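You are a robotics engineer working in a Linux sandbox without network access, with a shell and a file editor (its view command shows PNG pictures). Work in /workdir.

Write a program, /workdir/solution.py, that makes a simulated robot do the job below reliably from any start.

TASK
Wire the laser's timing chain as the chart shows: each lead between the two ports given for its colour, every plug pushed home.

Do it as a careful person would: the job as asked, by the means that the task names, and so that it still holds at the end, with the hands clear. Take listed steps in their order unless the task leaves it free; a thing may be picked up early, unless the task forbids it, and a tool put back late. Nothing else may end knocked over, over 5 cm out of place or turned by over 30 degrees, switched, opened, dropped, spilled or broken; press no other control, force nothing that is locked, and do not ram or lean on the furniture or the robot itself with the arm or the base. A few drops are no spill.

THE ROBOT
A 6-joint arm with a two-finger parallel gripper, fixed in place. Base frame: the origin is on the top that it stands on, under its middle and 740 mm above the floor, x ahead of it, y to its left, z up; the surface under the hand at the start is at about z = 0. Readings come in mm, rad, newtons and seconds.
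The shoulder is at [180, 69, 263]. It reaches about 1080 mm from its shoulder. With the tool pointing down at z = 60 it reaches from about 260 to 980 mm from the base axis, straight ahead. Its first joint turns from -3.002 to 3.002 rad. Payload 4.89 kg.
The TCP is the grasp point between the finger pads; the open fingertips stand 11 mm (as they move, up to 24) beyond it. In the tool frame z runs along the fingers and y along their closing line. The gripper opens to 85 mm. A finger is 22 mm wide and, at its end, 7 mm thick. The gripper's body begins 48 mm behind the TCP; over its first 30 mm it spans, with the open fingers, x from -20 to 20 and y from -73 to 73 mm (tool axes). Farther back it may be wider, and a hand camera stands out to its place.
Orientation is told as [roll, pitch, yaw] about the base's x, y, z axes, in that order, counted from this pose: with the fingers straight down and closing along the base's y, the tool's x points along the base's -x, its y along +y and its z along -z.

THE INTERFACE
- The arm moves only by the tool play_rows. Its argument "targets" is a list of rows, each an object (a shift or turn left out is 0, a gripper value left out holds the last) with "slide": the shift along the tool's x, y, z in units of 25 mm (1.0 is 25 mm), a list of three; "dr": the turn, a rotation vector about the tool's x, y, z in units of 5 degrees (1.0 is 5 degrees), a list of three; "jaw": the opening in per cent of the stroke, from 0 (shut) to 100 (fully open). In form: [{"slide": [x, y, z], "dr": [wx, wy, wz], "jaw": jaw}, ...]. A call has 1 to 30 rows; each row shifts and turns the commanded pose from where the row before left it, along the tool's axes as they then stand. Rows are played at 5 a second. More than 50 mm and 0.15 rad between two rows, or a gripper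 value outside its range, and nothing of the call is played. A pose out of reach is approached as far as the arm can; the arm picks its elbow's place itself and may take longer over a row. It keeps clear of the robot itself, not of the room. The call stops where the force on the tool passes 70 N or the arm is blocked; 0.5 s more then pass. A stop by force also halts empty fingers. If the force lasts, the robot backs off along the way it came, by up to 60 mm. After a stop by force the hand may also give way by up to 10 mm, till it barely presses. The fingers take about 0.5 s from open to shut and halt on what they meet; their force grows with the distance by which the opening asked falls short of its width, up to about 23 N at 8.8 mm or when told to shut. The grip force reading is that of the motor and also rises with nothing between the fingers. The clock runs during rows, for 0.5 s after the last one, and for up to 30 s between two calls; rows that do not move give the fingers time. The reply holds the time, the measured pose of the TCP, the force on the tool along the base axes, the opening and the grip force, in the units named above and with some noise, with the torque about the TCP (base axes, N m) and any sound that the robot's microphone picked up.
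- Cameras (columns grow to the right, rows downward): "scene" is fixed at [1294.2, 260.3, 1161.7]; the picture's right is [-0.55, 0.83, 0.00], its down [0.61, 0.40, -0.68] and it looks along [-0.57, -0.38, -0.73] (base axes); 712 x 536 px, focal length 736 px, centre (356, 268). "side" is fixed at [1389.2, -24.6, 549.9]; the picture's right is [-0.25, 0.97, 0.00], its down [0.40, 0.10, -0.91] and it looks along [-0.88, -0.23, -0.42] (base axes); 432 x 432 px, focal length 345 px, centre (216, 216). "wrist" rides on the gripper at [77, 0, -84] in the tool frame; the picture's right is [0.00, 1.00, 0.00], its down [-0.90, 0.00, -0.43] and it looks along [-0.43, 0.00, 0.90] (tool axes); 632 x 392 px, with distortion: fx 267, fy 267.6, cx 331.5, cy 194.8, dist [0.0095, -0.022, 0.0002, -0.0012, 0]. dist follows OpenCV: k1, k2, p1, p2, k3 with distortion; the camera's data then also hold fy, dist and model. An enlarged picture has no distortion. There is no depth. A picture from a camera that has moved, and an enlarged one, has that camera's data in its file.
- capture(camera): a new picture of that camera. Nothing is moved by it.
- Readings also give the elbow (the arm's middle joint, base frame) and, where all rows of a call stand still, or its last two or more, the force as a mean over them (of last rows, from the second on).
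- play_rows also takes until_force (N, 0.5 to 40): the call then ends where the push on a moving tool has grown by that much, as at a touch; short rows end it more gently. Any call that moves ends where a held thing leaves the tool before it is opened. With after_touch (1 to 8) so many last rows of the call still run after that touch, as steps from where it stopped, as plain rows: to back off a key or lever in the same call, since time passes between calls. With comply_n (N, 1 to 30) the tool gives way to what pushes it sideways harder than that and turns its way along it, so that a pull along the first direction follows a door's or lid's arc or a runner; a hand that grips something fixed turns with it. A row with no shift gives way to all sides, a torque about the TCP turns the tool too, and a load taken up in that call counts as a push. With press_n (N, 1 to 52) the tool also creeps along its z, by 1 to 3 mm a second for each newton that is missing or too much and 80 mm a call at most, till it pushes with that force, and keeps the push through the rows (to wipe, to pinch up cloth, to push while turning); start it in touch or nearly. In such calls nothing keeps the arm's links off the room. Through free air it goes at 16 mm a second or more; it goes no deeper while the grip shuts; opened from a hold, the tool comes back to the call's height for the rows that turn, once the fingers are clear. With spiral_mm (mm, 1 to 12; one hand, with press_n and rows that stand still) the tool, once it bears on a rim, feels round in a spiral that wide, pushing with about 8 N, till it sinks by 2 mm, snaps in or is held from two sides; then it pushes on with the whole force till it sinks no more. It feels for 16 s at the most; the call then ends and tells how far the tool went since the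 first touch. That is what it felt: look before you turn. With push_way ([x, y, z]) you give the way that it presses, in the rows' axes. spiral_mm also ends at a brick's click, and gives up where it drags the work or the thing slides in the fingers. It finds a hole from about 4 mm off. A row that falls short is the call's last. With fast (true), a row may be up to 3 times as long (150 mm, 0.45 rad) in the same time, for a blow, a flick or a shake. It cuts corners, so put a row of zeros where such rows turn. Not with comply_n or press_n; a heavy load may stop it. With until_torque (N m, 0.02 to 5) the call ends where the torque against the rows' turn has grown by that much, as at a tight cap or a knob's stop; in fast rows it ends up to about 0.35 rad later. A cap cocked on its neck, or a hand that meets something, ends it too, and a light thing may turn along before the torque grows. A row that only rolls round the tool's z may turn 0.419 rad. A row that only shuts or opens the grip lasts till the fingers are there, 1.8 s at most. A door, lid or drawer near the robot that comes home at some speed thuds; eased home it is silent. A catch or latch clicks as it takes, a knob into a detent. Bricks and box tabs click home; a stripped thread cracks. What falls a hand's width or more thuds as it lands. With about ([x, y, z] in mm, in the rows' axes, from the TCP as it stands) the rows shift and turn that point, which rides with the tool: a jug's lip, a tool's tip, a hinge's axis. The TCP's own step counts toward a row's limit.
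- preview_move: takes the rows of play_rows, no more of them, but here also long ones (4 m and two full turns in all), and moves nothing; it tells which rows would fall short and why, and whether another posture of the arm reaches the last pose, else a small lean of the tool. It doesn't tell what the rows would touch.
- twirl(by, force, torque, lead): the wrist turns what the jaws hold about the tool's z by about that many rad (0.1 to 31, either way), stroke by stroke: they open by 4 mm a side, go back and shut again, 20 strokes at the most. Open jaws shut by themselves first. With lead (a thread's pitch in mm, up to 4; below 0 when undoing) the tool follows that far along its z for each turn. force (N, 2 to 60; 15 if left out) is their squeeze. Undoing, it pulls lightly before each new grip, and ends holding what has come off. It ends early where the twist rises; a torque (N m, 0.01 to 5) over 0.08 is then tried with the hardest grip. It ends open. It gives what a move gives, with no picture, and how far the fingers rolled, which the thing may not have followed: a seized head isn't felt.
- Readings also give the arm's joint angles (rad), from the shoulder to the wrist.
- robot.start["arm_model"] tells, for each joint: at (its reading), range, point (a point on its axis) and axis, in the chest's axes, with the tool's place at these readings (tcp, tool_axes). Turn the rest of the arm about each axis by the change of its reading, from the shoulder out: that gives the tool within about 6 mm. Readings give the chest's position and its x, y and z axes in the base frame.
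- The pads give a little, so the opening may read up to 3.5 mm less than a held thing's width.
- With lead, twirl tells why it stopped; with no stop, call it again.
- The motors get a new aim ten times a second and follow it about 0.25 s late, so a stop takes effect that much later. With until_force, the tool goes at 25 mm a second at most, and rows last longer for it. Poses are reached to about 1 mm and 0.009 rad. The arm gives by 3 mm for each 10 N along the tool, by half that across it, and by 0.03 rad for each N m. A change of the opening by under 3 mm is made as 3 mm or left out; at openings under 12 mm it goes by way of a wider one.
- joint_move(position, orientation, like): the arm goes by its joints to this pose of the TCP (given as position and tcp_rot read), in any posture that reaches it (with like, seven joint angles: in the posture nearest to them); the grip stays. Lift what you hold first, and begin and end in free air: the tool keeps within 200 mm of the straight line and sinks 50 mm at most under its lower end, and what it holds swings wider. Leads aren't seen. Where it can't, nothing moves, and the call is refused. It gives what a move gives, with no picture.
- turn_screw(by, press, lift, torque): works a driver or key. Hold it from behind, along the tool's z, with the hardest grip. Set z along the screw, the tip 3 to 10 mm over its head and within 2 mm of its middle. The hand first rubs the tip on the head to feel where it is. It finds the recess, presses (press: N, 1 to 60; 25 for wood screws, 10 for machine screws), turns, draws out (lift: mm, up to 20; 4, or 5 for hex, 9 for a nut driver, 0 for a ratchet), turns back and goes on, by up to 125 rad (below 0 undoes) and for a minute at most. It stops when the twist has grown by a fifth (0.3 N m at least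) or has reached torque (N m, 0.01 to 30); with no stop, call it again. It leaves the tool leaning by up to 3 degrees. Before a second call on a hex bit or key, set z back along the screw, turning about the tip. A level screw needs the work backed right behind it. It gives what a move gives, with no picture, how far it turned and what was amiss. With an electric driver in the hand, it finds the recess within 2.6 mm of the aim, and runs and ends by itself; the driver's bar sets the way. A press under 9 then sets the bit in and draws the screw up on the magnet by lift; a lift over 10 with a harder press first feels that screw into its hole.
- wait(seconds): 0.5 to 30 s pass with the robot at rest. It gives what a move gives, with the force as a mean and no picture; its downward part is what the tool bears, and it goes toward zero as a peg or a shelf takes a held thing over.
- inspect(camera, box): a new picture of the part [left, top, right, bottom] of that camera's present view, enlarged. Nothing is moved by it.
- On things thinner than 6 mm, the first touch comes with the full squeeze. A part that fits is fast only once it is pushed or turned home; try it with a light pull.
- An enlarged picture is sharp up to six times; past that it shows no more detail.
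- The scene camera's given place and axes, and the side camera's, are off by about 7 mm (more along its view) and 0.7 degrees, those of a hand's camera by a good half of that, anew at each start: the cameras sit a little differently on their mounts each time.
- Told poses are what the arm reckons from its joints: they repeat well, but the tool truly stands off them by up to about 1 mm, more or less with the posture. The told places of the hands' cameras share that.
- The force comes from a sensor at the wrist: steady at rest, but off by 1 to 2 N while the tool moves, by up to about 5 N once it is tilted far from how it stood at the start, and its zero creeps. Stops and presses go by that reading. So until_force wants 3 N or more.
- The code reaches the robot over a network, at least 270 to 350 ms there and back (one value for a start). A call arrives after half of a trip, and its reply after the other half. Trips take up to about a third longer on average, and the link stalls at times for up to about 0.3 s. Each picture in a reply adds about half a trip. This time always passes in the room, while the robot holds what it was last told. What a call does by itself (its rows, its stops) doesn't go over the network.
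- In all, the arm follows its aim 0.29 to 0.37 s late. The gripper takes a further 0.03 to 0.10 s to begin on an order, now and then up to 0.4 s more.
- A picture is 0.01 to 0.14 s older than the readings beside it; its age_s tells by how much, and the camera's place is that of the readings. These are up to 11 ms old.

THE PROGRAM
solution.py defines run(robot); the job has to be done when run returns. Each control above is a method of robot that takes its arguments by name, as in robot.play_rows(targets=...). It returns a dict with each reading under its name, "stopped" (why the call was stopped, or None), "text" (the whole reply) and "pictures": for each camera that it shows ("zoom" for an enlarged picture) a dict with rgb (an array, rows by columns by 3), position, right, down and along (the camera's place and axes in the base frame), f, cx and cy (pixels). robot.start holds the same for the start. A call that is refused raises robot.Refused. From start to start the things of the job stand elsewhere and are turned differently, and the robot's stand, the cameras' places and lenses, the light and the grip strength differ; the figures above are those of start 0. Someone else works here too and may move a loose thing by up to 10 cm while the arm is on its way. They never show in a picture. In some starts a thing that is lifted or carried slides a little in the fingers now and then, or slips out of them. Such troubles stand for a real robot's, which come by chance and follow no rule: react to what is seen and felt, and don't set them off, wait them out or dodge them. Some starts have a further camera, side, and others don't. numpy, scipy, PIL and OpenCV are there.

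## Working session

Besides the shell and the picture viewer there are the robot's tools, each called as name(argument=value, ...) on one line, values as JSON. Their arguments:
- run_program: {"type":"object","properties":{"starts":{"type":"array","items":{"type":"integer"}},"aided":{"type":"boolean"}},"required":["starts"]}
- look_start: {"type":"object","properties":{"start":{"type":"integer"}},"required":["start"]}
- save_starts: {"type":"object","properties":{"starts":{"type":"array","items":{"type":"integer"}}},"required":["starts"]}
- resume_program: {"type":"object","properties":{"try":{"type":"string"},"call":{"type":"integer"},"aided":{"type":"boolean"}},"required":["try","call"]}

Start 0 reads:
clock: 0.0
position: [436.3, -387.5, 333.5]
tcp_rot: [0.0, 0.002, 0.0]
ft_force: [0.0, 0.0, 0.0]
ft_torque: [0.0, 0.0, 0.0]
grip_width: 85.1
gripper_force: 0.1
joint angles: [-1.051, 0.112, 0.0, 1.744, 1.855, 1.573, -1.051]
elbow: [89.1, -37.0, 684.9]
chest position: [-0.1, -0.2, 263.0]
chest axes: [[1.0, 0.0, 0.0], [0.0, 1.0, 0.0], [0.0, 0.0, 1.0]]
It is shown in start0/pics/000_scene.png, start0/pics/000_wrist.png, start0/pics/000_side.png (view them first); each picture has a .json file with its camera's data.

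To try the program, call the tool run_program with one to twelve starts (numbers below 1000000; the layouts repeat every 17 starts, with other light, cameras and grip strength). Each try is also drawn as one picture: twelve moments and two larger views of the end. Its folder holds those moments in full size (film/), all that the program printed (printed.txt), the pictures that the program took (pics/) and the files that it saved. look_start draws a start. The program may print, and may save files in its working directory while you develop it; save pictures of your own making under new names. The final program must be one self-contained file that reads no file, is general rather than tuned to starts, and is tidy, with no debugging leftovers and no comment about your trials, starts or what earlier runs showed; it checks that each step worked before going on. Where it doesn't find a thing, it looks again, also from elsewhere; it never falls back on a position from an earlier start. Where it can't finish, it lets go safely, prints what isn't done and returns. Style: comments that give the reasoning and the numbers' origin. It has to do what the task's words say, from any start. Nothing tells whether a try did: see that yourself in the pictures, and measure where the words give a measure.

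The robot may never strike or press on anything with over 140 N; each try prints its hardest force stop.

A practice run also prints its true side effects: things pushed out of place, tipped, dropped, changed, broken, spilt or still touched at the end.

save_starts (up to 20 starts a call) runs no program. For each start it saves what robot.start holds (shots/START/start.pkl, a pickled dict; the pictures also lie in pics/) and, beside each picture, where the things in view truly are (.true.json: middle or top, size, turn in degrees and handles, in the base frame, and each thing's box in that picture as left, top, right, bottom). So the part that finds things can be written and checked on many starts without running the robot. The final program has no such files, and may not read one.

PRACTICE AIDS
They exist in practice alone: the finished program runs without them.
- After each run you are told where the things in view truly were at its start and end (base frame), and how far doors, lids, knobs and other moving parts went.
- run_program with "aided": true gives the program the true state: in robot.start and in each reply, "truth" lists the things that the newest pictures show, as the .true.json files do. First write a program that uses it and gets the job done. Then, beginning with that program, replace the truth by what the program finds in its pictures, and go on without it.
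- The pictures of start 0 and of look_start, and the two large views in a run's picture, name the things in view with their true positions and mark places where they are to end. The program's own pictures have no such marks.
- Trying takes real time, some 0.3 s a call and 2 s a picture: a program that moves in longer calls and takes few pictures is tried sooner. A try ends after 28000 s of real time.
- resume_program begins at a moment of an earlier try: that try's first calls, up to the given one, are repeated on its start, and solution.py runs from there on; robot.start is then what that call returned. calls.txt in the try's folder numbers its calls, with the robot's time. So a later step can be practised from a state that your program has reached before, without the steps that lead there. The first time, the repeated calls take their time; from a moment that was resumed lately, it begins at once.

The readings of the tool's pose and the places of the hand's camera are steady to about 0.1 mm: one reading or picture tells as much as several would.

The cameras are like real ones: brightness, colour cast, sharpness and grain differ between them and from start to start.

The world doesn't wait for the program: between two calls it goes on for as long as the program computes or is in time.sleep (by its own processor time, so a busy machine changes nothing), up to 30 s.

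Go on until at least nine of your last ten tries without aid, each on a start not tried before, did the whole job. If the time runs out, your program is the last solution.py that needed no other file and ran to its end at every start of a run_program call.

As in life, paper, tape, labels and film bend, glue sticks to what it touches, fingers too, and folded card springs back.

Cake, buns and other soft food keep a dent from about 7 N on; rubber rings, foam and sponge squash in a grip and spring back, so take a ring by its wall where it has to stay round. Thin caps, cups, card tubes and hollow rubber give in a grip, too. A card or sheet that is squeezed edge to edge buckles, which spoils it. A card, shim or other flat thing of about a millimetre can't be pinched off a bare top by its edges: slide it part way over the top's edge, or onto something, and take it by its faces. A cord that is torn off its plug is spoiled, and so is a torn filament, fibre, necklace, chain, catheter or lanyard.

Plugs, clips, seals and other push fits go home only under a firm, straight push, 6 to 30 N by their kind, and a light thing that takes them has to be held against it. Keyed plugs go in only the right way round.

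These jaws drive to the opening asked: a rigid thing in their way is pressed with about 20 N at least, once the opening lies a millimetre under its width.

```bash
cd /workdir; ls -laR . | head -50; for f in start0/pics/*.json; do echo $f; cat $f; echo; done; nproc; free -g; python3 -V
```

```text
.:
total 16
drwxr-xr-x  4 agent agent 4096 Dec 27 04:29 .
drwxr-xr-x 22 root  root  4096 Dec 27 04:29 ..
drwxr-xr-x  2 agent agent 4096 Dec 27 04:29 pics
drwxr-xr-x  3 agent agent 4096 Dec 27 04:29 start0

./pics:
total 8
drwxr-xr-x 2 agent agent 4096 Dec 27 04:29 .
drwxr-xr-x 4 agent agent 4096 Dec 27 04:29 ..

./start0:
total 12
drwxr-xr-x 3 agent agent 4096 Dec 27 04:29 .
drwxr-xr-x 4 agent agent 4096 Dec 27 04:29 ..
drwxr-xr-x 2 agent agent 4096 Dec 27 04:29 pics

./start0/pics:
total 1352
drwxr-xr-x 2 agent agent   4096 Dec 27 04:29 .
drwxr-xr-x 3 agent agent   4096 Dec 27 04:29 ..
-rw-r--r-- 1 agent agent    195 Jan  1  1970 000_scene.json
-rw-r--r-- 1 agent agent 625466 Jan  1  1970 000_scene.png
-rw-r--r-- 1 agent agent    196 Jan  1  1970 000_side.json
-rw-r--r-- 1 agent agent 331691 Jan  1  1970 000_side.png
-rw-r--r-- 1 agent agent    273 Jan  1  1970 000_wrist.json
-rw-r--r-- 1 agent agent 404267 Jan  1  1970 000_wrist.png
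start0/pics/000_scene.json
{"position": [1294.2, 260.3, 1161.7], "right": [-0.5518, 0.834, 0.0], "down": [0.6113, 0.4045, -0.6802], "along": [-0.5673, -0.3753, -0.733], "f": 736.3, "cx": 356.0, "cy": 268.0, "age_s": 0.082}
start0/pics/000_side.json
{"position": [1389.2, -24.6, 549.9], "right": [-0.2495, 0.9684, 0.0], "down": [0.4046, 0.1042, -0.9085], "along": [-0.8798, -0.2267, -0.4178], "f": 345.4, "cx": 216.0, "cy": 216.0, "age_s": 0.084}
start0/pics/000_wrist.json
{"position": [359.3, -387.5, 417.2], "right": [0.0009, 1.0, -0.0008], "down": [0.9034, -0.0004, 0.4288], "along": [0.4288, -0.0011, -0.9034], "f": 267.0, "cx": 331.5, "cy": 194.8, "fy": 267.6, "dist": [0.0095, -0.022, 0.0002, -0.0012, 0], "model": "radial", "age_s": 0.039}
2
               total        used        free      shared  buff/cache   available
Mem:               3           0           3           0           0           3
Swap:              0           0           0
Python 3.13.15
```

View /workdir/start0/pics/000_scene.png

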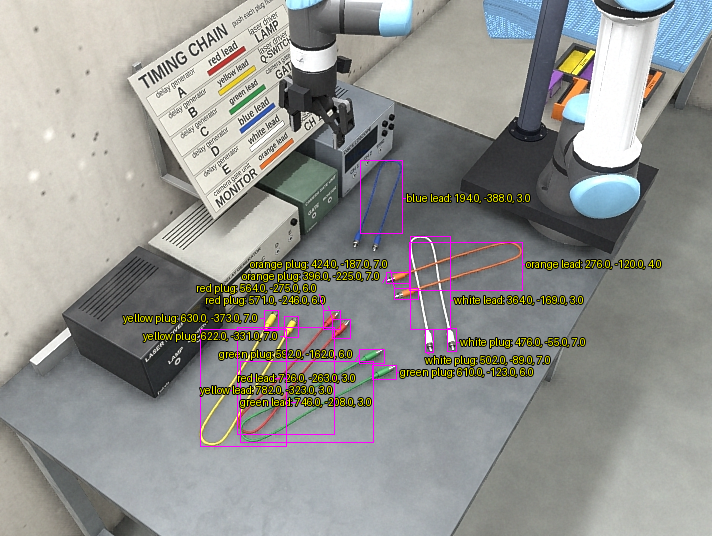

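View /workdir/start0/pics/000_wrist.png

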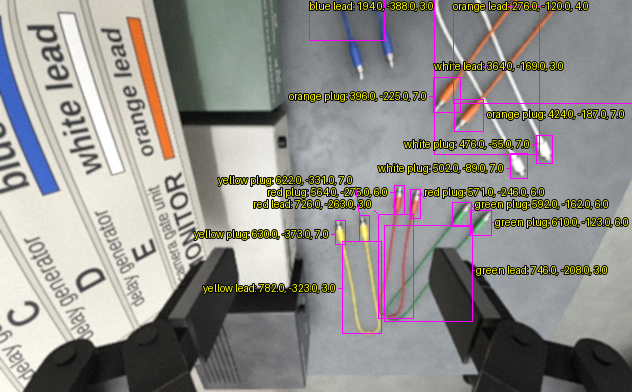

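View /workdir/start0/pics/000_side.png

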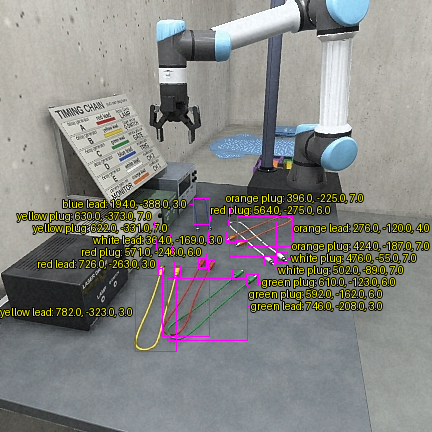

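save_starts(starts=[0,1,2,3,4,5,6,7,8,9,10,11,12,13,14,15,16])

```text
shots/0: start.pkl, pics/000_scene.true.json, pics/000_wrist.true.json, pics/000_side.true.json
shots/1: start.pkl, pics/000_scene.true.json, pics/000_wrist.true.json, pics/000_side.true.json
shots/2: start.pkl, pics/000_scene.true.json, pics/000_wrist.true.json, pics/000_side.true.json
shots/3: start.pkl, pics/000_scene.true.json, pics/000_wrist.true.json, pics/000_side.true.json
shots/4: start.pkl, pics/000_scene.true.json, pics/000_wrist.true.json, pics/000_side.true.json
shots/5: start.pkl, pics/000_scene.true.json, pics/000_wrist.true.json, pics/000_side.true.json
shots/6: start.pkl, pics/000_scene.true.json, pics/000_wrist.true.json, pics/000_side.true.json
shots/7: start.pkl, pics/000_scene.true.json, pics/000_wrist.true.json, pics/000_side.true.json
shots/8: start.pkl, pics/000_scene.true.json, pics/000_wrist.true.json, pics/000_side.true.json
shots/9: start.pkl, pics/000_scene.true.json, pics/000_wrist.true.json, pics/000_side.true.json
shots/10: start.pkl, pics/000_scene.true.json, pics/000_wrist.true.json, pics/000_side.true.json
shots/11: start.pkl, pics/000_scene.true.json, pics/000_wrist.true.json, pics/000_side.true.json
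shots/12: start.pkl, pics/000_scene.true.json, pics/000_wrist.true.json, pics/000_side.true.json
shots/13: start.pkl, pics/000_scene.true.json, pics/000_wrist.true.json, pics/000_side.true.json
shots/14: start.pkl, pics/000_scene.true.json, pics/000_wrist.true.json, pics/000_side.true.json
shots/15: start.pkl, pics/000_scene.true.json, pics/000_wrist.true.json, pics/000_side.true.json
shots/16: start.pkl, pics/000_scene.true.json, pics/000_wrist.true.json, pics/000_side.true.json
```

```bash
cd /workdir; ls -R shots | head -40; cat shots/0/pics/*scene*.true.json; python3 -c "
import pickle
d=pickle.load(open('shots/0/start.pkl','rb'))
for k,v in d.items():
    if k!='pictures': print(k,v)
"; pip list 2>/dev/null
```

```text
shots:
0
1
10
11
12
13
14
15
16
2
3
4
5
6
7
8
9

shots/0:
pics
start.pkl

shots/0/pics:
000_scene.json
000_scene.png
000_scene.true.json
000_side.json
000_side.png
000_side.true.json
000_wrist.json
000_wrist.png
000_wrist.true.json

shots/1:
pics
start.pkl

shots/1/pics:
000_scene.json
{"time_s": 0.0, "things": [{"name": "green lead", "centre": [746.0, -208.0, 3.0], "corners": [[632.0, -133.0, 6.0], [614.0, -172.0, 6.0], [846.0, -271.0, 6.0], [860.0, -241.0, 3.0]], "top_z": 6.0, "box": [240, 361, 373, 442]}, {"name": "green plug", "centre": [610.0, -123.0, 6.0], "size": [13.0, 13.0, 52.0], "yaw": 63.0, "tilt": 90, "foot_top_z": [-1.0, 14.0], "box": [372, 365, 396, 379]}, {"name": "green plug", "centre": [592.0, -162.0, 6.0], "size": [13.0, 13.0, 52.0], "yaw": 65.0, "tilt": 90, "foot_top_z": [-1.0, 14.0], "box": [359, 349, 384, 363]}, {"name": "white lead", "centre": [364.0, -169.0, 3.0], "corners": [[457.0, -69.0, 6.0], [261.0, -228.0, 2.0], [282.0, -255.0, 2.0], [483.0, -103.0, 6.0]], "top_z": 6.0, "box": [410, 236, 450, 329]}, {"name": "white plug",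 "centre": [476.0, -55.0, 7.0], "size": [13.0, 13.0, 52.0], "yaw": -65.0, "tilt": 90, "foot_top_z": [0.0, 13.0], "box": [447, 328, 456, 351]}, {"name": "white plug", "centre": [502.0, -89.0, 7.0], "size": [13.0, 13.0, 52.0], "yaw": -130.0, "tilt": 90, "foot_top_z": [0.0, 13.0], "box": [425, 329, 433, 352]}, {"name": "red lead", "centre": [726.0, -263.0, 3.0], "corners": [[846.0, -250.0, 3.0], [596.0, -247.0, 6.0], [588.0, -276.0, 6.0], [845.0, -280.0, 2.0]], "top_z": 6.0, "box": [237, 327, 334, 434]}, {"name": "red plug", "centre": [571.0, -246.0, 6.0], "size": [13.0, 13.0, 52.0], "yaw": -93.0, "tilt": 90, "foot_top_z": [-1.0, 14.0], "box": [332, 319, 350, 338]}, {"name": "red plug", "centre": [564.0, -275.0, 6.0], "size": [13.0, 13.0, 52.0], "yaw": -90.0, "tilt": 90, "foot_top_z": [-1.0, 14.0], "box": [323, 310, 340, 329]}, {"name": "orange lead", "centre": [276.0, -120.0, 4.0], "corners": [[190.0, -41.0, 2.0], [169.0, -68.0, 2.0], [375.0, -213.0, 7.0], [404.0, -174.0, 7.0]], "top_z": 7.0, "box": [409, 242, 522, 290]}, {"name": "orange plug", "centre": [424.0, -187.0, 7.0], "size": [13.0, 13.0, 52.0], "yaw": 25.0, "tilt": 89, "foot_top_z": [0.0, 14.0], "box": [394, 288, 418, 299]}, {"name": "orange plug", "centre": [396.0, -225.0, 7.0], "size": [13.0, 13.0, 52.0], "yaw": -118.0, "tilt": 90, "foot_top_z": [0.0, 14.0], "box": [386, 272, 409, 283]}, {"name": "yellow lead", "centre": [782.0, -323.0, 3.0], "corners": [[898.0, -288.0, 2.0], [645.0, -326.0, 6.0], [654.0, -369.0, 6.0], [901.0, -318.0, 2.0]], "top_z": 6.0, "box": [200, 329, 286, 446]}, {"name": "yellow plug", "centre": [622.0, -331.0, 7.0], "size": [13.0, 13.0, 52.0], "yaw": 93.0, "tilt": 90, "foot_top_z": [0.0, 13.0], "box": [284, 316, 298, 337]}, {"name": "yellow plug", "centre": [630.0, -373.0, 7.0], "size":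 [13.0, 13.0, 52.0], "yaw": 59.0, "tilt": 90, "foot_top_z": [0.0, 13.0], "box": [264, 310, 278, 330]}, {"name": "blue lead", "centre": [194.0, -388.0, 3.0], "corners": [[313.0, -322.0, 6.0], [78.0, -412.0, 2.0], [90.0, -444.0, 2.0], [328.0, -363.0, 6.0]], "top_z": 6.0, "box": [360, 160, 402, 233]}]}stopped None
text clock: 0.0
position: [436.3, -387.5, 333.5]
tcp_rot: [0.0, 0.002, 0.0]
ft_force: [0.0, 0.0, 0.0]
ft_torque: [0.0, 0.0, 0.0]
grip_width: 85.1
gripper_force: 0.1
joint angles: [-1.051, 0.112, 0.0, 1.744, 1.855, 1.573, -1.051]
elbow: [89.1, -37.0, 684.9]
chest position: [-0.1, -0.2, 263.0]
chest axes: [[1.0, 0.0, 0.0], [0.0, 1.0, 0.0], [0.0, 0.0, 1.0]]
clock 0.0
position [436.3, -387.5, 333.5]
tcp_rot [0.0, 0.002, 0.0]
ft_force [0.0, 0.0, 0.0]
ft_torque [0.0, 0.0, 0.0]
grip_width 85.1
gripper_force 0.1
joint angles [-1.051, 0.112, 0.0, 1.744, 1.855, 1.573, -1.051]
elbow [89.1, -37.0, 684.9]
chest position [-0.1, -0.2, 263.0]
chest axes [[1.0, 0.0, 0.0], [0.0, 1.0, 0.0], [0.0, 0.0, 1.0]]
arm_model {'at': [-1.04999, 0.11083, 0.0, 1.74411, 1.85511, 1.57237, -1.05051], 'range': [[-2.96706, 2.96706], [-1.65806, 1.95477], [0.0, 0.0], [0.03491, 2.86234], [-1.15192, 4.76475], [-2.96706, 2.96706], [-3.05433, 3.05433]], 'point': [[60.0, 0.0, 0.0], [179.7, 68.7, 0.0], [179.7, 68.7, 0.0], [89.5, -37.3, 422.4], [276.7, -363.7, 312.5], [386.9, -300.5, 312.5], [436.5, -387.3, 212.5]], 'axis': [[0.0, 0.0, 1.0], [0.8674, 0.4976, 0.0], [0.0, 0.0, 0.0], [0.8674, 0.4976, 0.0], [-0.8674, -0.4976, 0.0], [-0.4976, 0.8674, -0.0002], [-0.0012, -0.0009, -1.0]], 'slides': [False, False, False, False, False, False, False], 'tcp': [436.3, -387.5, 70.5], 'tool_axes': [[-1.0, -0.0005, 0.0012], [-0.0005, 1.0, -0.0009], [-0.0012, -0.0009, -1.0]]}
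```

```bash
cd /workdir; python3 -c "
import numpy, scipy, PIL, cv2
print(numpy.__version__, scipy.__version__, PIL.__version__, cv2.__version__)
import importlib
for m in ['torch','sklearn','matplotlib','mujoco','skimage','numba','jax']:
    try:
        importlib.import_module(m); print(m,'ok')
    except Exception as e: print(m,'no')
"; which gcc g++ cc tesseract; fc-list | head -20; find / -name "*.ttf" -o -name "*.otf" 2>/dev/null | head
mkdir -p dev; cat > dev/montage.py <<'E'
import sys, cv2, numpy as np
def montage(files, cols, out, scale=1.0):
    ims=[cv2.imread(f) if isinstance(f,str) else f for f in files]
    ims=[cv2.resize(i,None,fx=scale,fy=scale,interpolation=cv2.INTER_AREA if scale<1 else cv2.INTER_CUBIC) for i in ims]
    h=max(i.shape[0] for i in ims); w=max(i.shape[1] for i in ims)
    rows=(len(ims)+cols-1)//cols
    M=np.zeros((rows*h,cols*w,3),np.uint8)
    for k,i in enumerate(ims):
        r,c=divmod(k,cols); M[r*h:r*h+i.shape[0],c*w:c*w+i.shape[1]]=i
    cv2.imwrite(out,M)
if __name__=='__main__':
    montage(sys.argv[4:],int(sys.argv[2]),sys.argv[1],float(sys.argv[3]))
E
python3 dev/montage.py dev/m1.png 3 1 shots/{0,1,2,3,4,5}/pics/000_scene.png
python3 dev/montage.py dev/m2.png 3 1 shots/{6,7,8,9,10,11}/pics/000_scene.png
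python3 dev/montage.py dev/m3.png 3 1 shots/{12,13,14,15,16}/pics/000_scene.png
```

```text
2.3.5 1.16.1 12.3.0 4.12.0
torch no
sklearn no
matplotlib no
mujoco ok
skimage no
numba no
jax no
which: no g++ in (/usr/local/sbin:/usr/local/bin:/usr/sbin:/usr/bin:/sbin:/bin)
which: no cc in (/usr/local/sbin:/usr/local/bin:/usr/sbin:/usr/bin:/sbin:/bin)
which: no tesseract in (/usr/local/sbin:/usr/local/bin:/usr/sbin:/usr/bin:/sbin:/bin)
bash: fc-list: command not found
```

View /workdir/dev/m1.png

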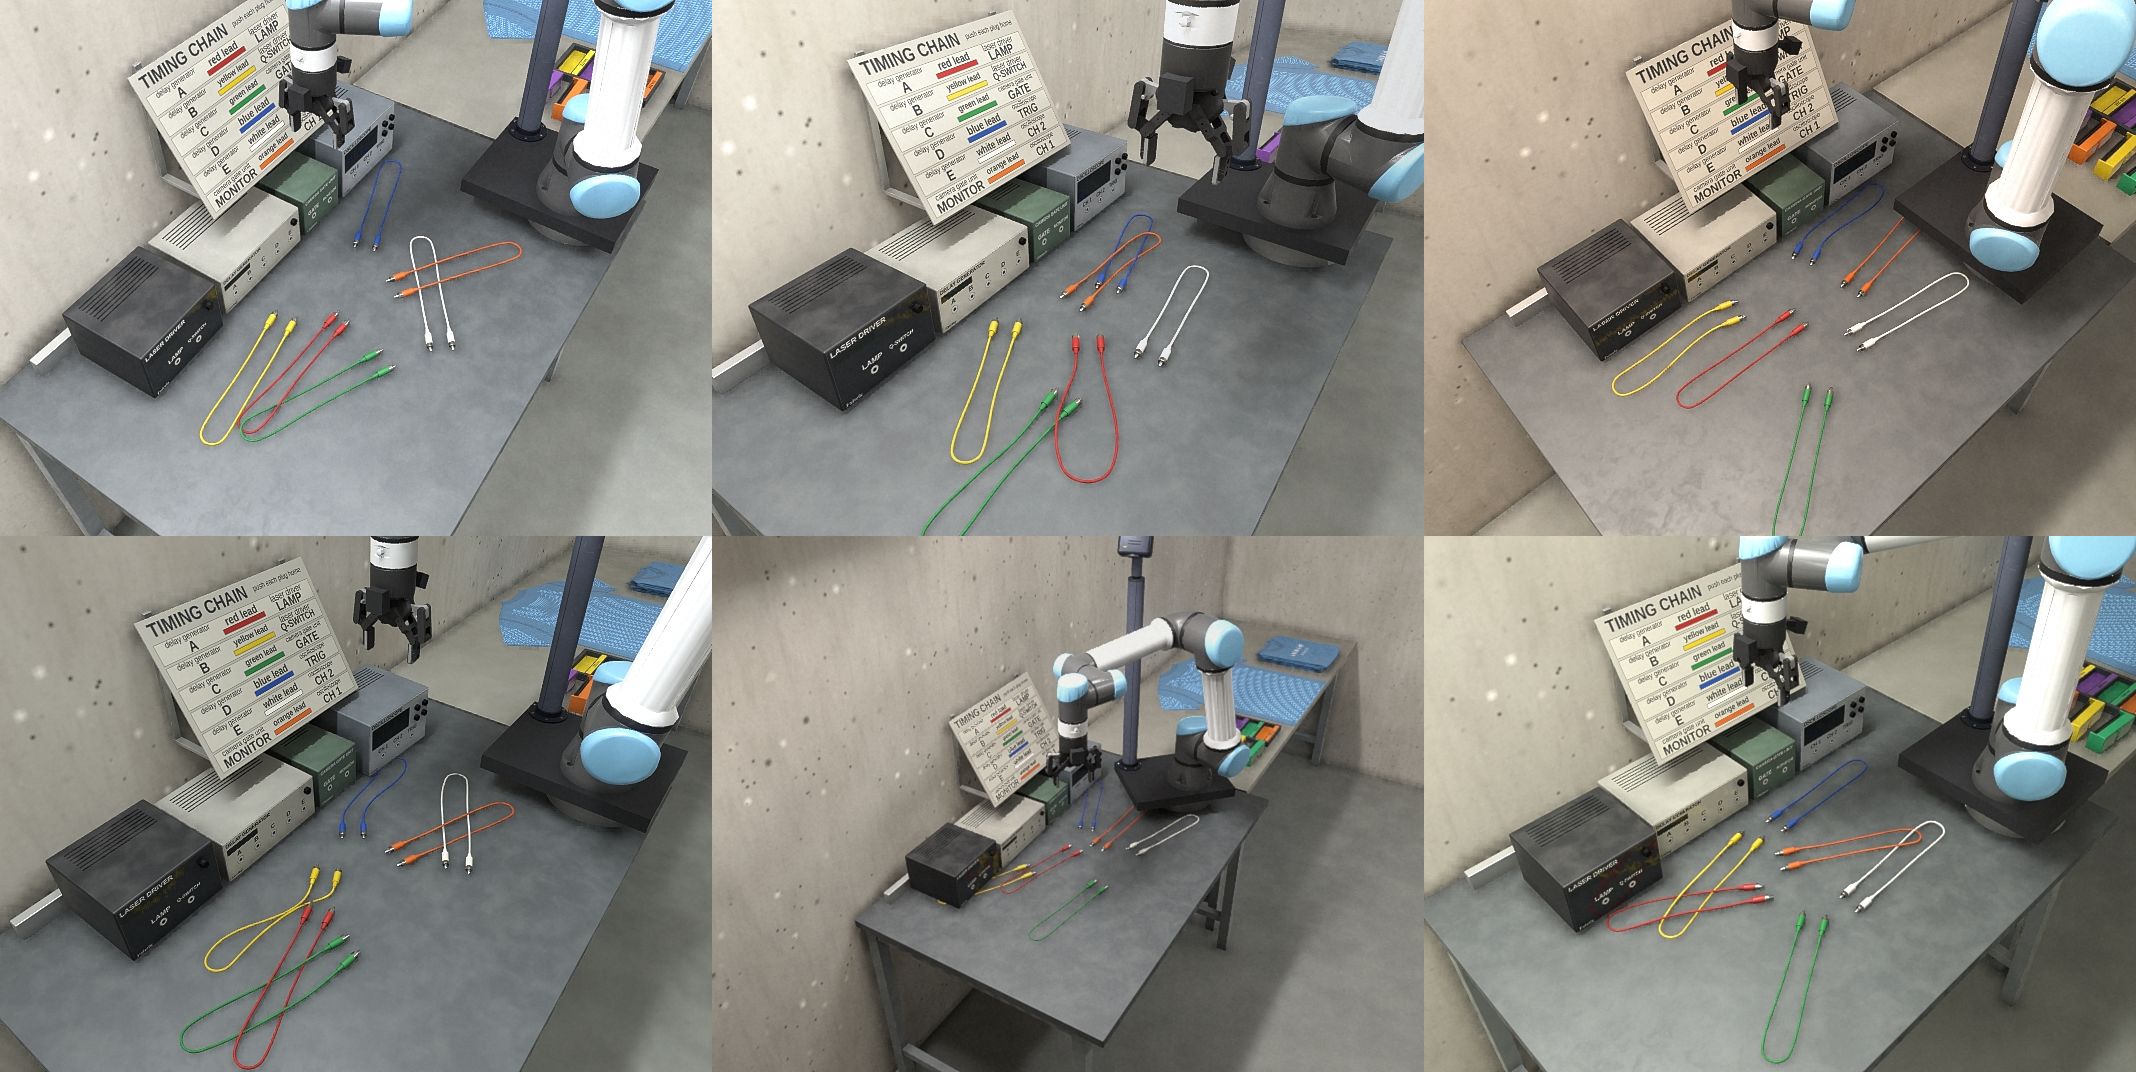

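View /workdir/dev/m2.png

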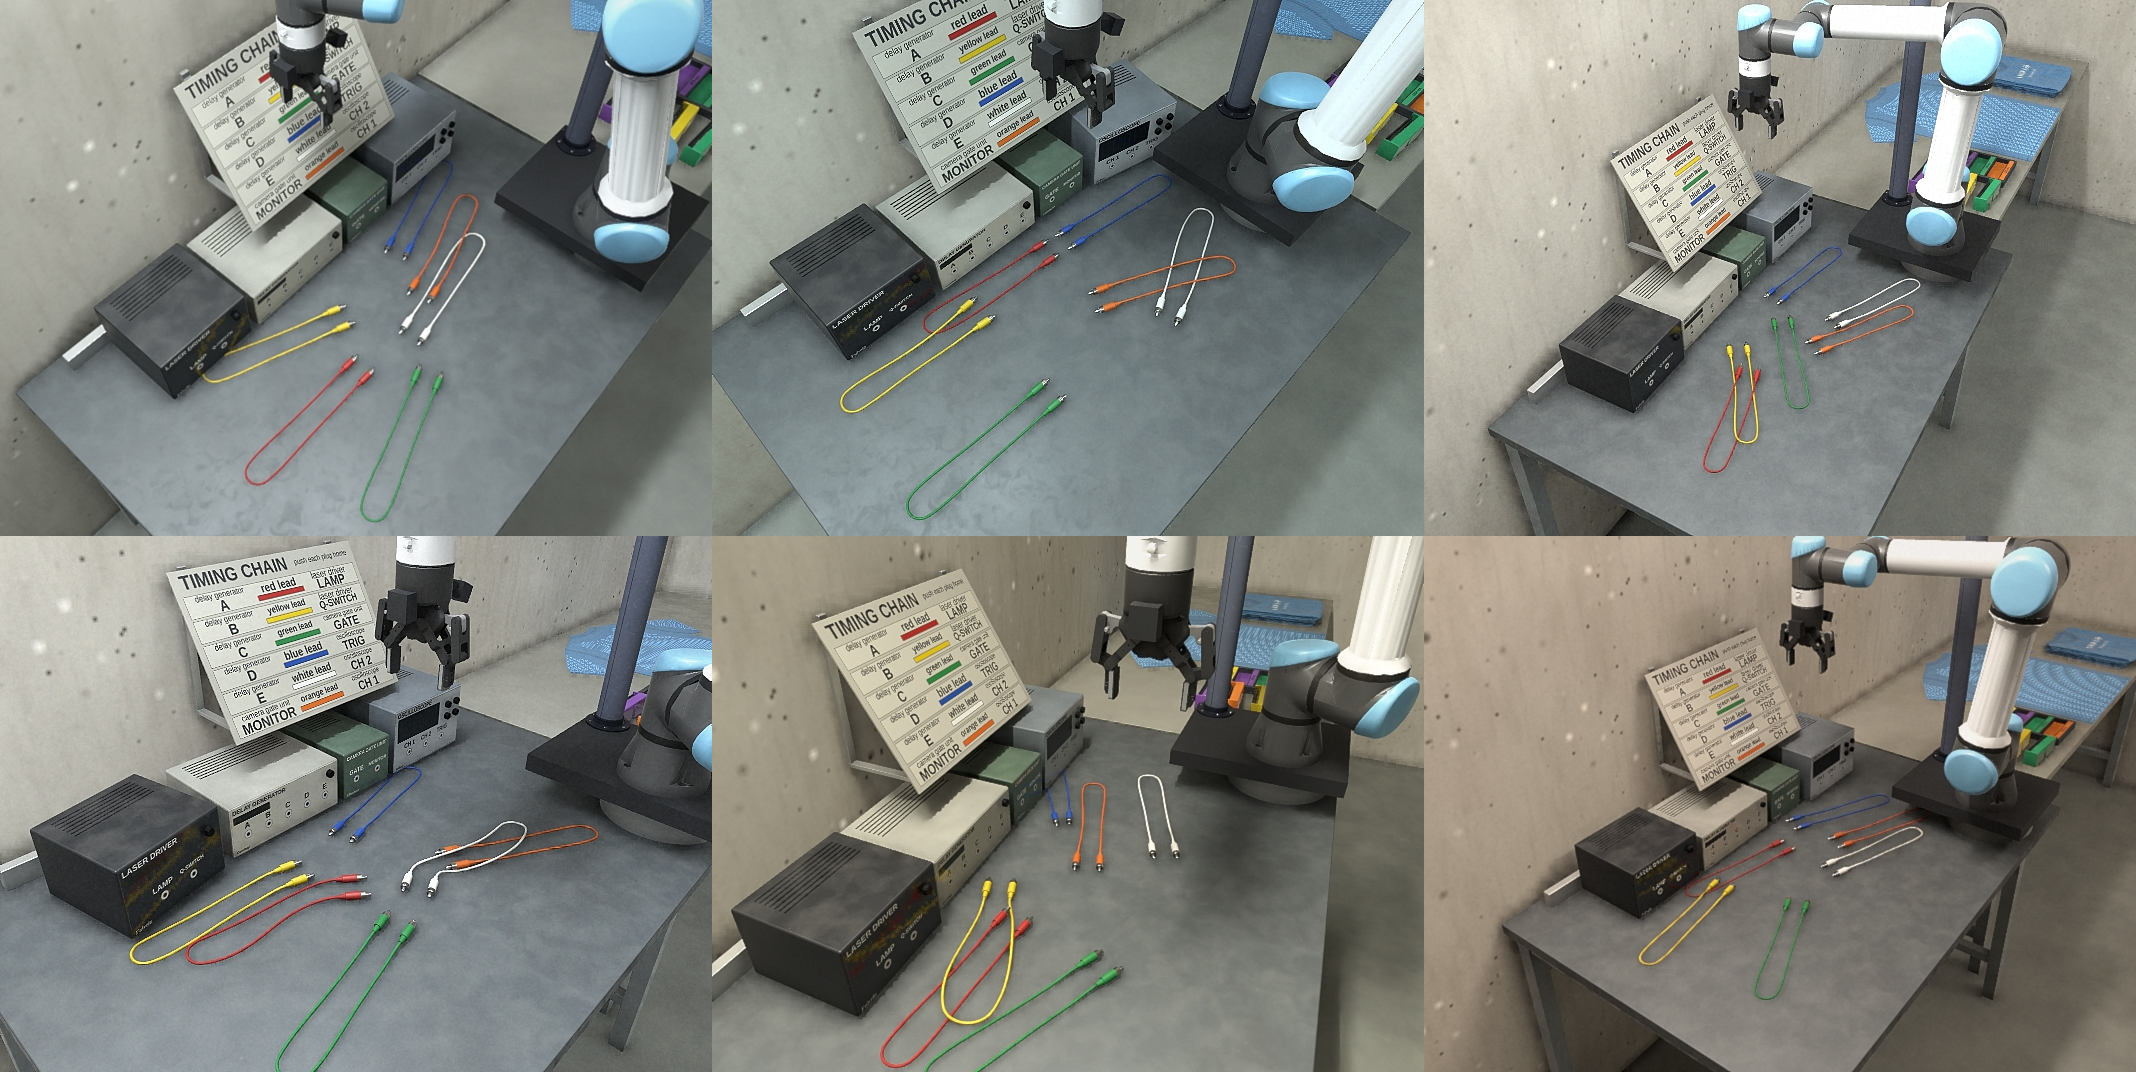

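View /workdir/dev/m3.png

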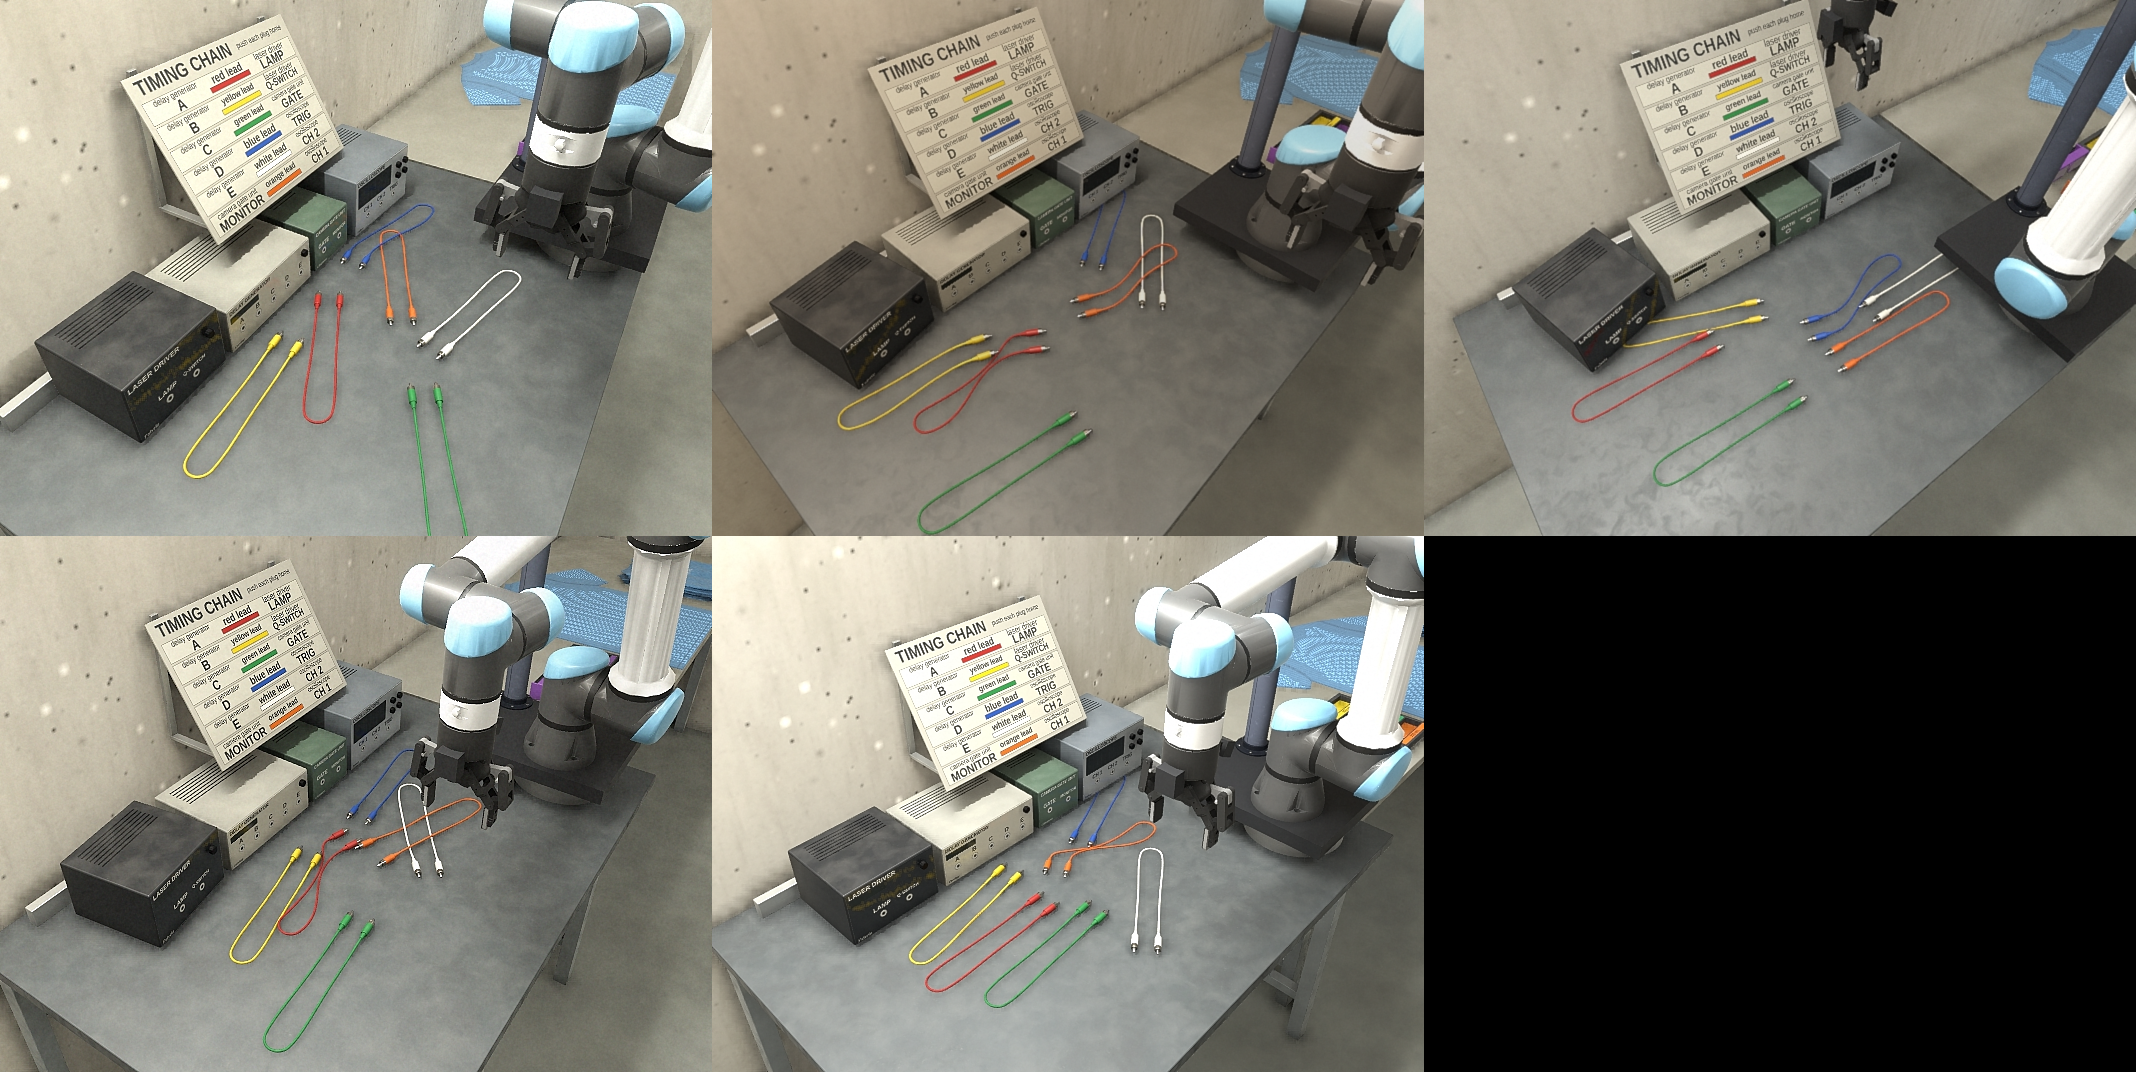

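```bash
cd /workdir; cat > dev/info.py <<'E'
import pickle, json, numpy as np
np.set_printoptions(precision=2,suppress=True,linewidth=200)
for s in range(17):
    d=pickle.load(open(f'shots/{s}/start.pkl','rb'))
    print(s,d['position'],d['tcp_rot'],d['joint angles'],d['chest position'])
    for k,p in d['pictures'].items():
        print('    ',k,p['rgb'].shape,p['position'],round(p['f'],1),p['cx'],p['cy'],p.get('dist'), p['along'])
E
python3 dev/info.py; python3 - <<'E'
import json,glob
for s in range(17):
    names={}
    for f in glob.glob(f'/workdir/shots/{s}/pics/*.true.json'):
        for t in json.load(open(f))['things']:
            names[(t['name'],tuple(t.get('centre',[])))]=t
    print(s,sorted(set(n for n,_ in names if 'plug' not in n and 'lead' not in n)), sum('plug' in n for n,_ in names))
    for (n,c),t in sorted(names.items()):
        if 'plug' not in n and 'lead' not in n: print('   ',t)
E
```

```text
0 [436.3, -387.5, 333.5] [0.0, 0.002, 0.0] [-1.051, 0.112, 0.0, 1.744, 1.855, 1.573, -1.051] [-0.1, -0.2, 263.0]
     scene (536, 712, 3) [1294.2  260.3 1161.7] 736.3 356.0 268.0 None [-0.57 -0.38 -0.73]
     wrist (392, 632, 3) [ 359.3 -387.5  417.2] 267.0 331.5 194.8 [ 0.01 -0.02  0.   -0.    0.  ] [ 0.43 -0.   -0.9 ]
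     side (432, 432, 3) [1389.2  -24.6  549.9] 345.4 216.0 216.0 None [-0.88 -0.23 -0.42]
1 [558.8, -40.3, 391.2] [0.0, -0.002, 0.0] [-0.353, -0.014, 0.0, 1.726, 1.712, 1.571, -0.353] [-0.2, 0.1, 262.8]
     scene (536, 712, 3) [1191.8  231.3  728.3] 602.4 356.0 268.0 None [-0.67 -0.46 -0.58]
     wrist (392, 632, 3) [482.  -39.9 474.6] 267.0 331.5 194.8 [ 0.01 -0.02  0.   -0.    0.  ] [ 0.43 -0.   -0.9 ]
     side (432, 432, 3) [-210.5   39.6  728.4] 391.3 216.0 216.0 None [ 0.76 -0.31 -0.57]
2 [395.0, -376.8, 382.6] [0.0, 0.0, 0.0] [-1.114, -0.002, 0.0, 1.735, 1.735, 1.571, -1.114] [-0.1, -0.1, 263.0]
     scene (536, 712, 3) [1039.7  406.2 1220.9] 707.6 356.0 268.0 None [-0.41 -0.46 -0.79]
     wrist (392, 632, 3) [ 321.1 -376.6  458.7] 267.0 331.5 194.8 [ 0.01 -0.02  0.   -0.    0.  ] [ 0.43 -0.   -0.9 ]
     side (432, 432, 3) [1029.2 -142.   943.3] 375.6 216.0 216.0 None [-0.54 -0.05 -0.84]
3 [306.0, -354.0, 360.7] [-0.001, 0.0, 0.0] [-1.279, -0.176, 0.0, 1.95, 1.772, 1.571, -1.279] [0.1, 0.0, 263.0]
     scene (536, 712, 3) [1106.7  168.8  820.4] 579.4 356.0 268.0 None [-0.61 -0.45 -0.65]
     wrist (392, 632, 3) [ 228.8 -353.6  444.7] 267.0 331.5 194.8 [ 0.01 -0.02  0.   -0.    0.  ] [ 0.43 -0.   -0.9 ]
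     side (432, 432, 3) [1436.7  384.2 1483.1] 593.5 216.0 216.0 None [-0.55 -0.39 -0.74]
4 [414.2, -494.3, 397.0] [0.0, 0.0, -0.002] [-1.171, 0.244, 0.0, 1.419, 1.662, 1.571, -1.169] [-0.0, 0.2, 262.9]
     scene (536, 712, 3) [2040.8 -880.6 1461.1] 736.3 356.0 268.0 None [-0.8   0.2  -0.57]
     wrist (392, 632, 3) [ 337.2 -493.9  480.7] 267.0 331.5 194.8 [ 0.01 -0.02  0.   -0.    0.  ] [ 0.43 -0.   -0.9 ]
     side (432, 432, 3) [1052.4 -605.3  747.1] 350.6 216.0 216.0 None [-0.78  0.15 -0.61]
5 [436.2, -329.6, 340.3] [0.0, 0.0, 0.0] [-0.991, 0.01, 0.0, 1.833, 1.843, 1.571, -0.99] [0.2, 0.1, 263.0]
     scene (536, 712, 3) [1225.3  507.2 1070.3] 736.3 356.0 268.0 None [-0.53 -0.54 -0.66]
     wrist (392, 632, 3) [ 359.5 -330.   423.9] 267.0 331.5 194.8 [ 0.01 -0.02  0.   -0.    0.  ] [ 0.43 -0.   -0.9 ]
     side (432, 432, 3) [1793.4  329.1 1211.1] 593.5 216.0 216.0 None [-0.73 -0.29 -0.62]
6 [440.2, -466.2, 378.6] [0.0, 0.0, 0.0] [-1.112, 0.234, 0.0, 1.482, 1.714, 1.571, -1.112] [-0.1, -0.1, 262.8]
     scene (536, 712, 3) [1112.5  219.7 1241.1] 736.3 356.0 268.0 None [-0.45 -0.39 -0.8 ]
     wrist (392, 632, 3) [ 363.  -466.9  461.9] 267.0 331.5 194.8 [ 0.01 -0.02  0.   -0.    0.  ] [ 0.43  0.   -0.9 ]
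     side (432, 432, 3) [1060.5 -299.8  928.6] 393.0 216.0 216.0 None [-0.5   0.09 -0.86]
7 [437.8, -186.4, 389.2] [-0.002, 0.0, 0.0] [-0.782, -0.213, 0.0, 1.904, 1.693, 1.573, -0.782] [0.0, -0.0, 263.2]
     scene (536, 712, 3) [956.4 316.3 956. ] 585.6 356.0 268.0 None [-0.42 -0.41 -0.81]
     wrist (392, 632, 3) [ 360.8 -186.   472.8] 267.0 331.5 194.8 [ 0.01 -0.02  0.   -0.    0.  ] [ 0.43 -0.   -0.9 ]
     side (432, 432, 3) [1640.4  906.  1041. ] 593.5 216.0 216.0 None [-0.64 -0.57 -0.52]
8 [265.8, -437.9, 408.2] [0.002, 0.0, 0.001] [-1.412, -0.059, 0.0, 1.724, 1.665, 1.571, -1.415] [-0.1, -0.1, 263.1]
     scene (536, 712, 3) [1688.3  421.6 1227.5] 736.3 356.0 268.0 None [-0.69 -0.39 -0.61]
     wrist (392, 632, 3) [ 189.4 -438.   491.9] 267.0 331.5 194.8 [ 0.01 -0.02  0.   -0.    0.  ] [ 0.43  0.   -0.9 ]
     side (432, 432, 3) [1025.    83.5  922.6] 362.3 216.0 216.0 None [-0.54 -0.36 -0.76]
9 [470.2, -239.4, 340.0] [0.002, 0.0, 0.002] [-0.815, -0.051, 0.0, 1.894, 1.841, 1.569, -0.815] [-0.1, 0.0, 263.0]
     scene (536, 712, 3) [1136.   279.2  661.5] 630.9 356.0 268.0 None [-0.61 -0.6  -0.53]
     wrist (392, 632, 3) [ 393.1 -239.7  423.9] 267.0 331.5 194.8 [ 0.01 -0.02  0.   -0.    0.  ] [ 0.43  0.   -0.9 ]
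     side (432, 432, 3) [1639.   693.9 1032.3] 593.5 216.0 216.0 None [-0.64 -0.58 -0.5 ]
10 [583.8, -159.4, 397.9] [0.0, 0.002, 0.0] [-0.543, 0.098, 0.0, 1.59, 1.686, 1.571, -0.543] [0.1, 0.0, 263.0]
     scene (536, 712, 3) [1266.1   10.4  688.8] 599.7 356.0 268.0 None [-0.77 -0.31 -0.56]
     wrist (392, 632, 3) [ 507.7 -159.5  481.4] 267.0 331.5 194.8 [ 0.01 -0.02  0.   -0.    0.  ] [ 0.43  0.   -0.9 ]
     side (432, 432, 3) [1404.1  509.1 1423.9] 593.5 216.0 216.0 None [-0.53 -0.47 -0.71]
11 [239.4, -428.2, 413.7] [0.0, 0.0, 0.0] [-1.468, -0.108, 0.0, 1.756, 1.646, 1.571, -1.466] [-0.1, 0.1, 262.8]
     scene (536, 712, 3) [1650.7  534.3 1075.3] 736.3 356.0 268.0 None [-0.68 -0.5  -0.53]
     wrist (392, 632, 3) [ 162.2 -428.2  497.6] 267.0 331.5 194.8 [ 0.01 -0.02  0.   -0.    0.  ] [ 0.43  0.   -0.9 ]
     side (432, 432, 3) [1118.7  180.2  682.8] 395.8 216.0 216.0 None [-0.65 -0.51 -0.56]
12 [552.3, -9.6, 319.2] [0.0, 0.0, 0.0] [-0.295, 0.007, 0.0, 1.894, 1.901, 1.571, -0.295] [-0.1, -0.1, 263.0]
     scene (536, 712, 3) [1174.4   82.2  779.3] 586.2 356.0 268.0 None [-0.67 -0.39 -0.64]
     wrist (392, 632, 3) [475.7  -9.6 402.5] 267.0 331.5 194.8 [ 0.01 -0.02  0.   -0.    0.  ] [ 0.43  0.   -0.9 ]
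     side (432, 432, 3) [1419.8  751.4 1233.4] 593.5 216.0 216.0 None [-0.51 -0.61 -0.61]
13 [461.8, 177.9, 415.3] [0.0, 0.0, 0.0] [0.106, -0.173, 0.0, 1.805, 1.634, 1.571, 0.106] [-0.0, 0.0, 263.1]
     scene (536, 712, 3) [1027.   266.2  870.7] 549.9 356.0 268.0 None [-0.51 -0.48 -0.71]
     wrist (392, 632, 3) [385.1 178.2 498.8] 267.0 331.5 194.8 [ 0.01 -0.02  0.   -0.    0.  ] [ 0.43 -0.   -0.9 ]
     side (432, 432, 3) [1515.2  665.  1291.3] 593.5 216.0 216.0 None [-0.57 -0.51 -0.64]
14 [244.3, -465.7, 396.4] [0.0, 0.0, 0.0] [-1.464, -0.016, 0.0, 1.712, 1.698, 1.571, -1.466] [0.0, -0.0, 262.9]
     scene (536, 712, 3) [868.8 174.4 964.4] 526.8 356.0 268.0 None [-0.35 -0.48 -0.81]
     wrist (392, 632, 3) [ 167.1 -466.1  479.9] 267.0 331.5 194.8 [ 0.01 -0.02  0.   -0.    0.  ] [ 0.43 -0.   -0.9 ]
     side (432, 432, 3) [1177.7  505.  1562.6] 593.5 216.0 216.0 None [-0.39 -0.47 -0.79]
15 [645.5, 37.8, 335.6] [0.0, 0.0, 0.0] [-0.166, 0.218, 0.0, 1.611, 1.831, 1.571, -0.166] [0.0, 0.1, 263.2]
     scene (536, 712, 3) [1407.5  365.5  967.6] 736.3 356.0 268.0 None [-0.66 -0.45 -0.6 ]
     wrist (392, 632, 3) [568.6  37.3 419.1] 267.0 331.5 194.8 [ 0.01 -0.02  0.   -0.    0.  ] [ 0.43 -0.   -0.9 ]
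     side (432, 432, 3) [-197.2   30.1  760.8] 394.3 216.0 216.0 None [ 0.75 -0.3  -0.59]
16 [589.1, 84.6, 372.0] [0.0, 0.0, 0.0] [-0.094, 0.079, 0.0, 1.677, 1.756, 1.571, -0.094] [-0.2, 0.2, 263.0]
     scene (536, 712, 3) [1306.9  542.  1012.9] 736.3 356.0 268.0 None [-0.59 -0.56 -0.58]
     wrist (392, 632, 3) [512.8  84.6 455.4] 267.0 331.5 194.8 [ 0.01 -0.02  0.   -0.    0.  ] [ 0.43  0.   -0.9 ]
     side (432, 432, 3) [1802.   287.1 1257.8] 593.5 216.0 216.0 None [-0.75 -0.28 -0.6 ]
0 [] 10
1 [] 10
2 [] 10
3 [] 10
4 [] 10
5 [] 10
6 [] 10
7 [] 10
8 [] 10
9 [] 10
10 [] 10
11 [] 10
12 [] 10
13 [] 10
14 [] 10
15 [] 10
16 [] 10
```

look_start(start=9)

```text
clock: 0.0
position: [470.2, -239.4, 340.0]
tcp_rot: [0.002, 0.0, 0.002]
ft_force: [0.0, 0.0, 0.0]
ft_torque: [0.0, 0.0, 0.0]
grip_width: 85.1
gripper_force: 0.2
joint angles: [-0.815, -0.051, 0.0, 1.894, 1.841, 1.569, -0.815]
elbow: [50.0, 21.1, 687.0]
chest position: [-0.1, 0.0, 263.0]
chest axes: [[1.0, 0.0, 0.0], [0.0, 1.0, 0.0], [0.0, 0.0, 1.0]]
pictures: runs/002_start9/pics/000_scene.png, runs/002_start9/pics/000_wrist.png, runs/002_start9/pics/000_side.png
```

View /workdir/runs/002_start9/pics/000_scene.png

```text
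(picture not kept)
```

```bash
cd /workdir; python3 dev/montage.py dev/m1.png 3 1 shots/{0,1,2,3,4,5,6,7,8}/pics/000_wrist.png; python3 dev/montage.py dev/m2.png 4 1 shots/{0,1,2,4,6,11,15,8}/pics/000_side.png
```

```text
(no output)
```

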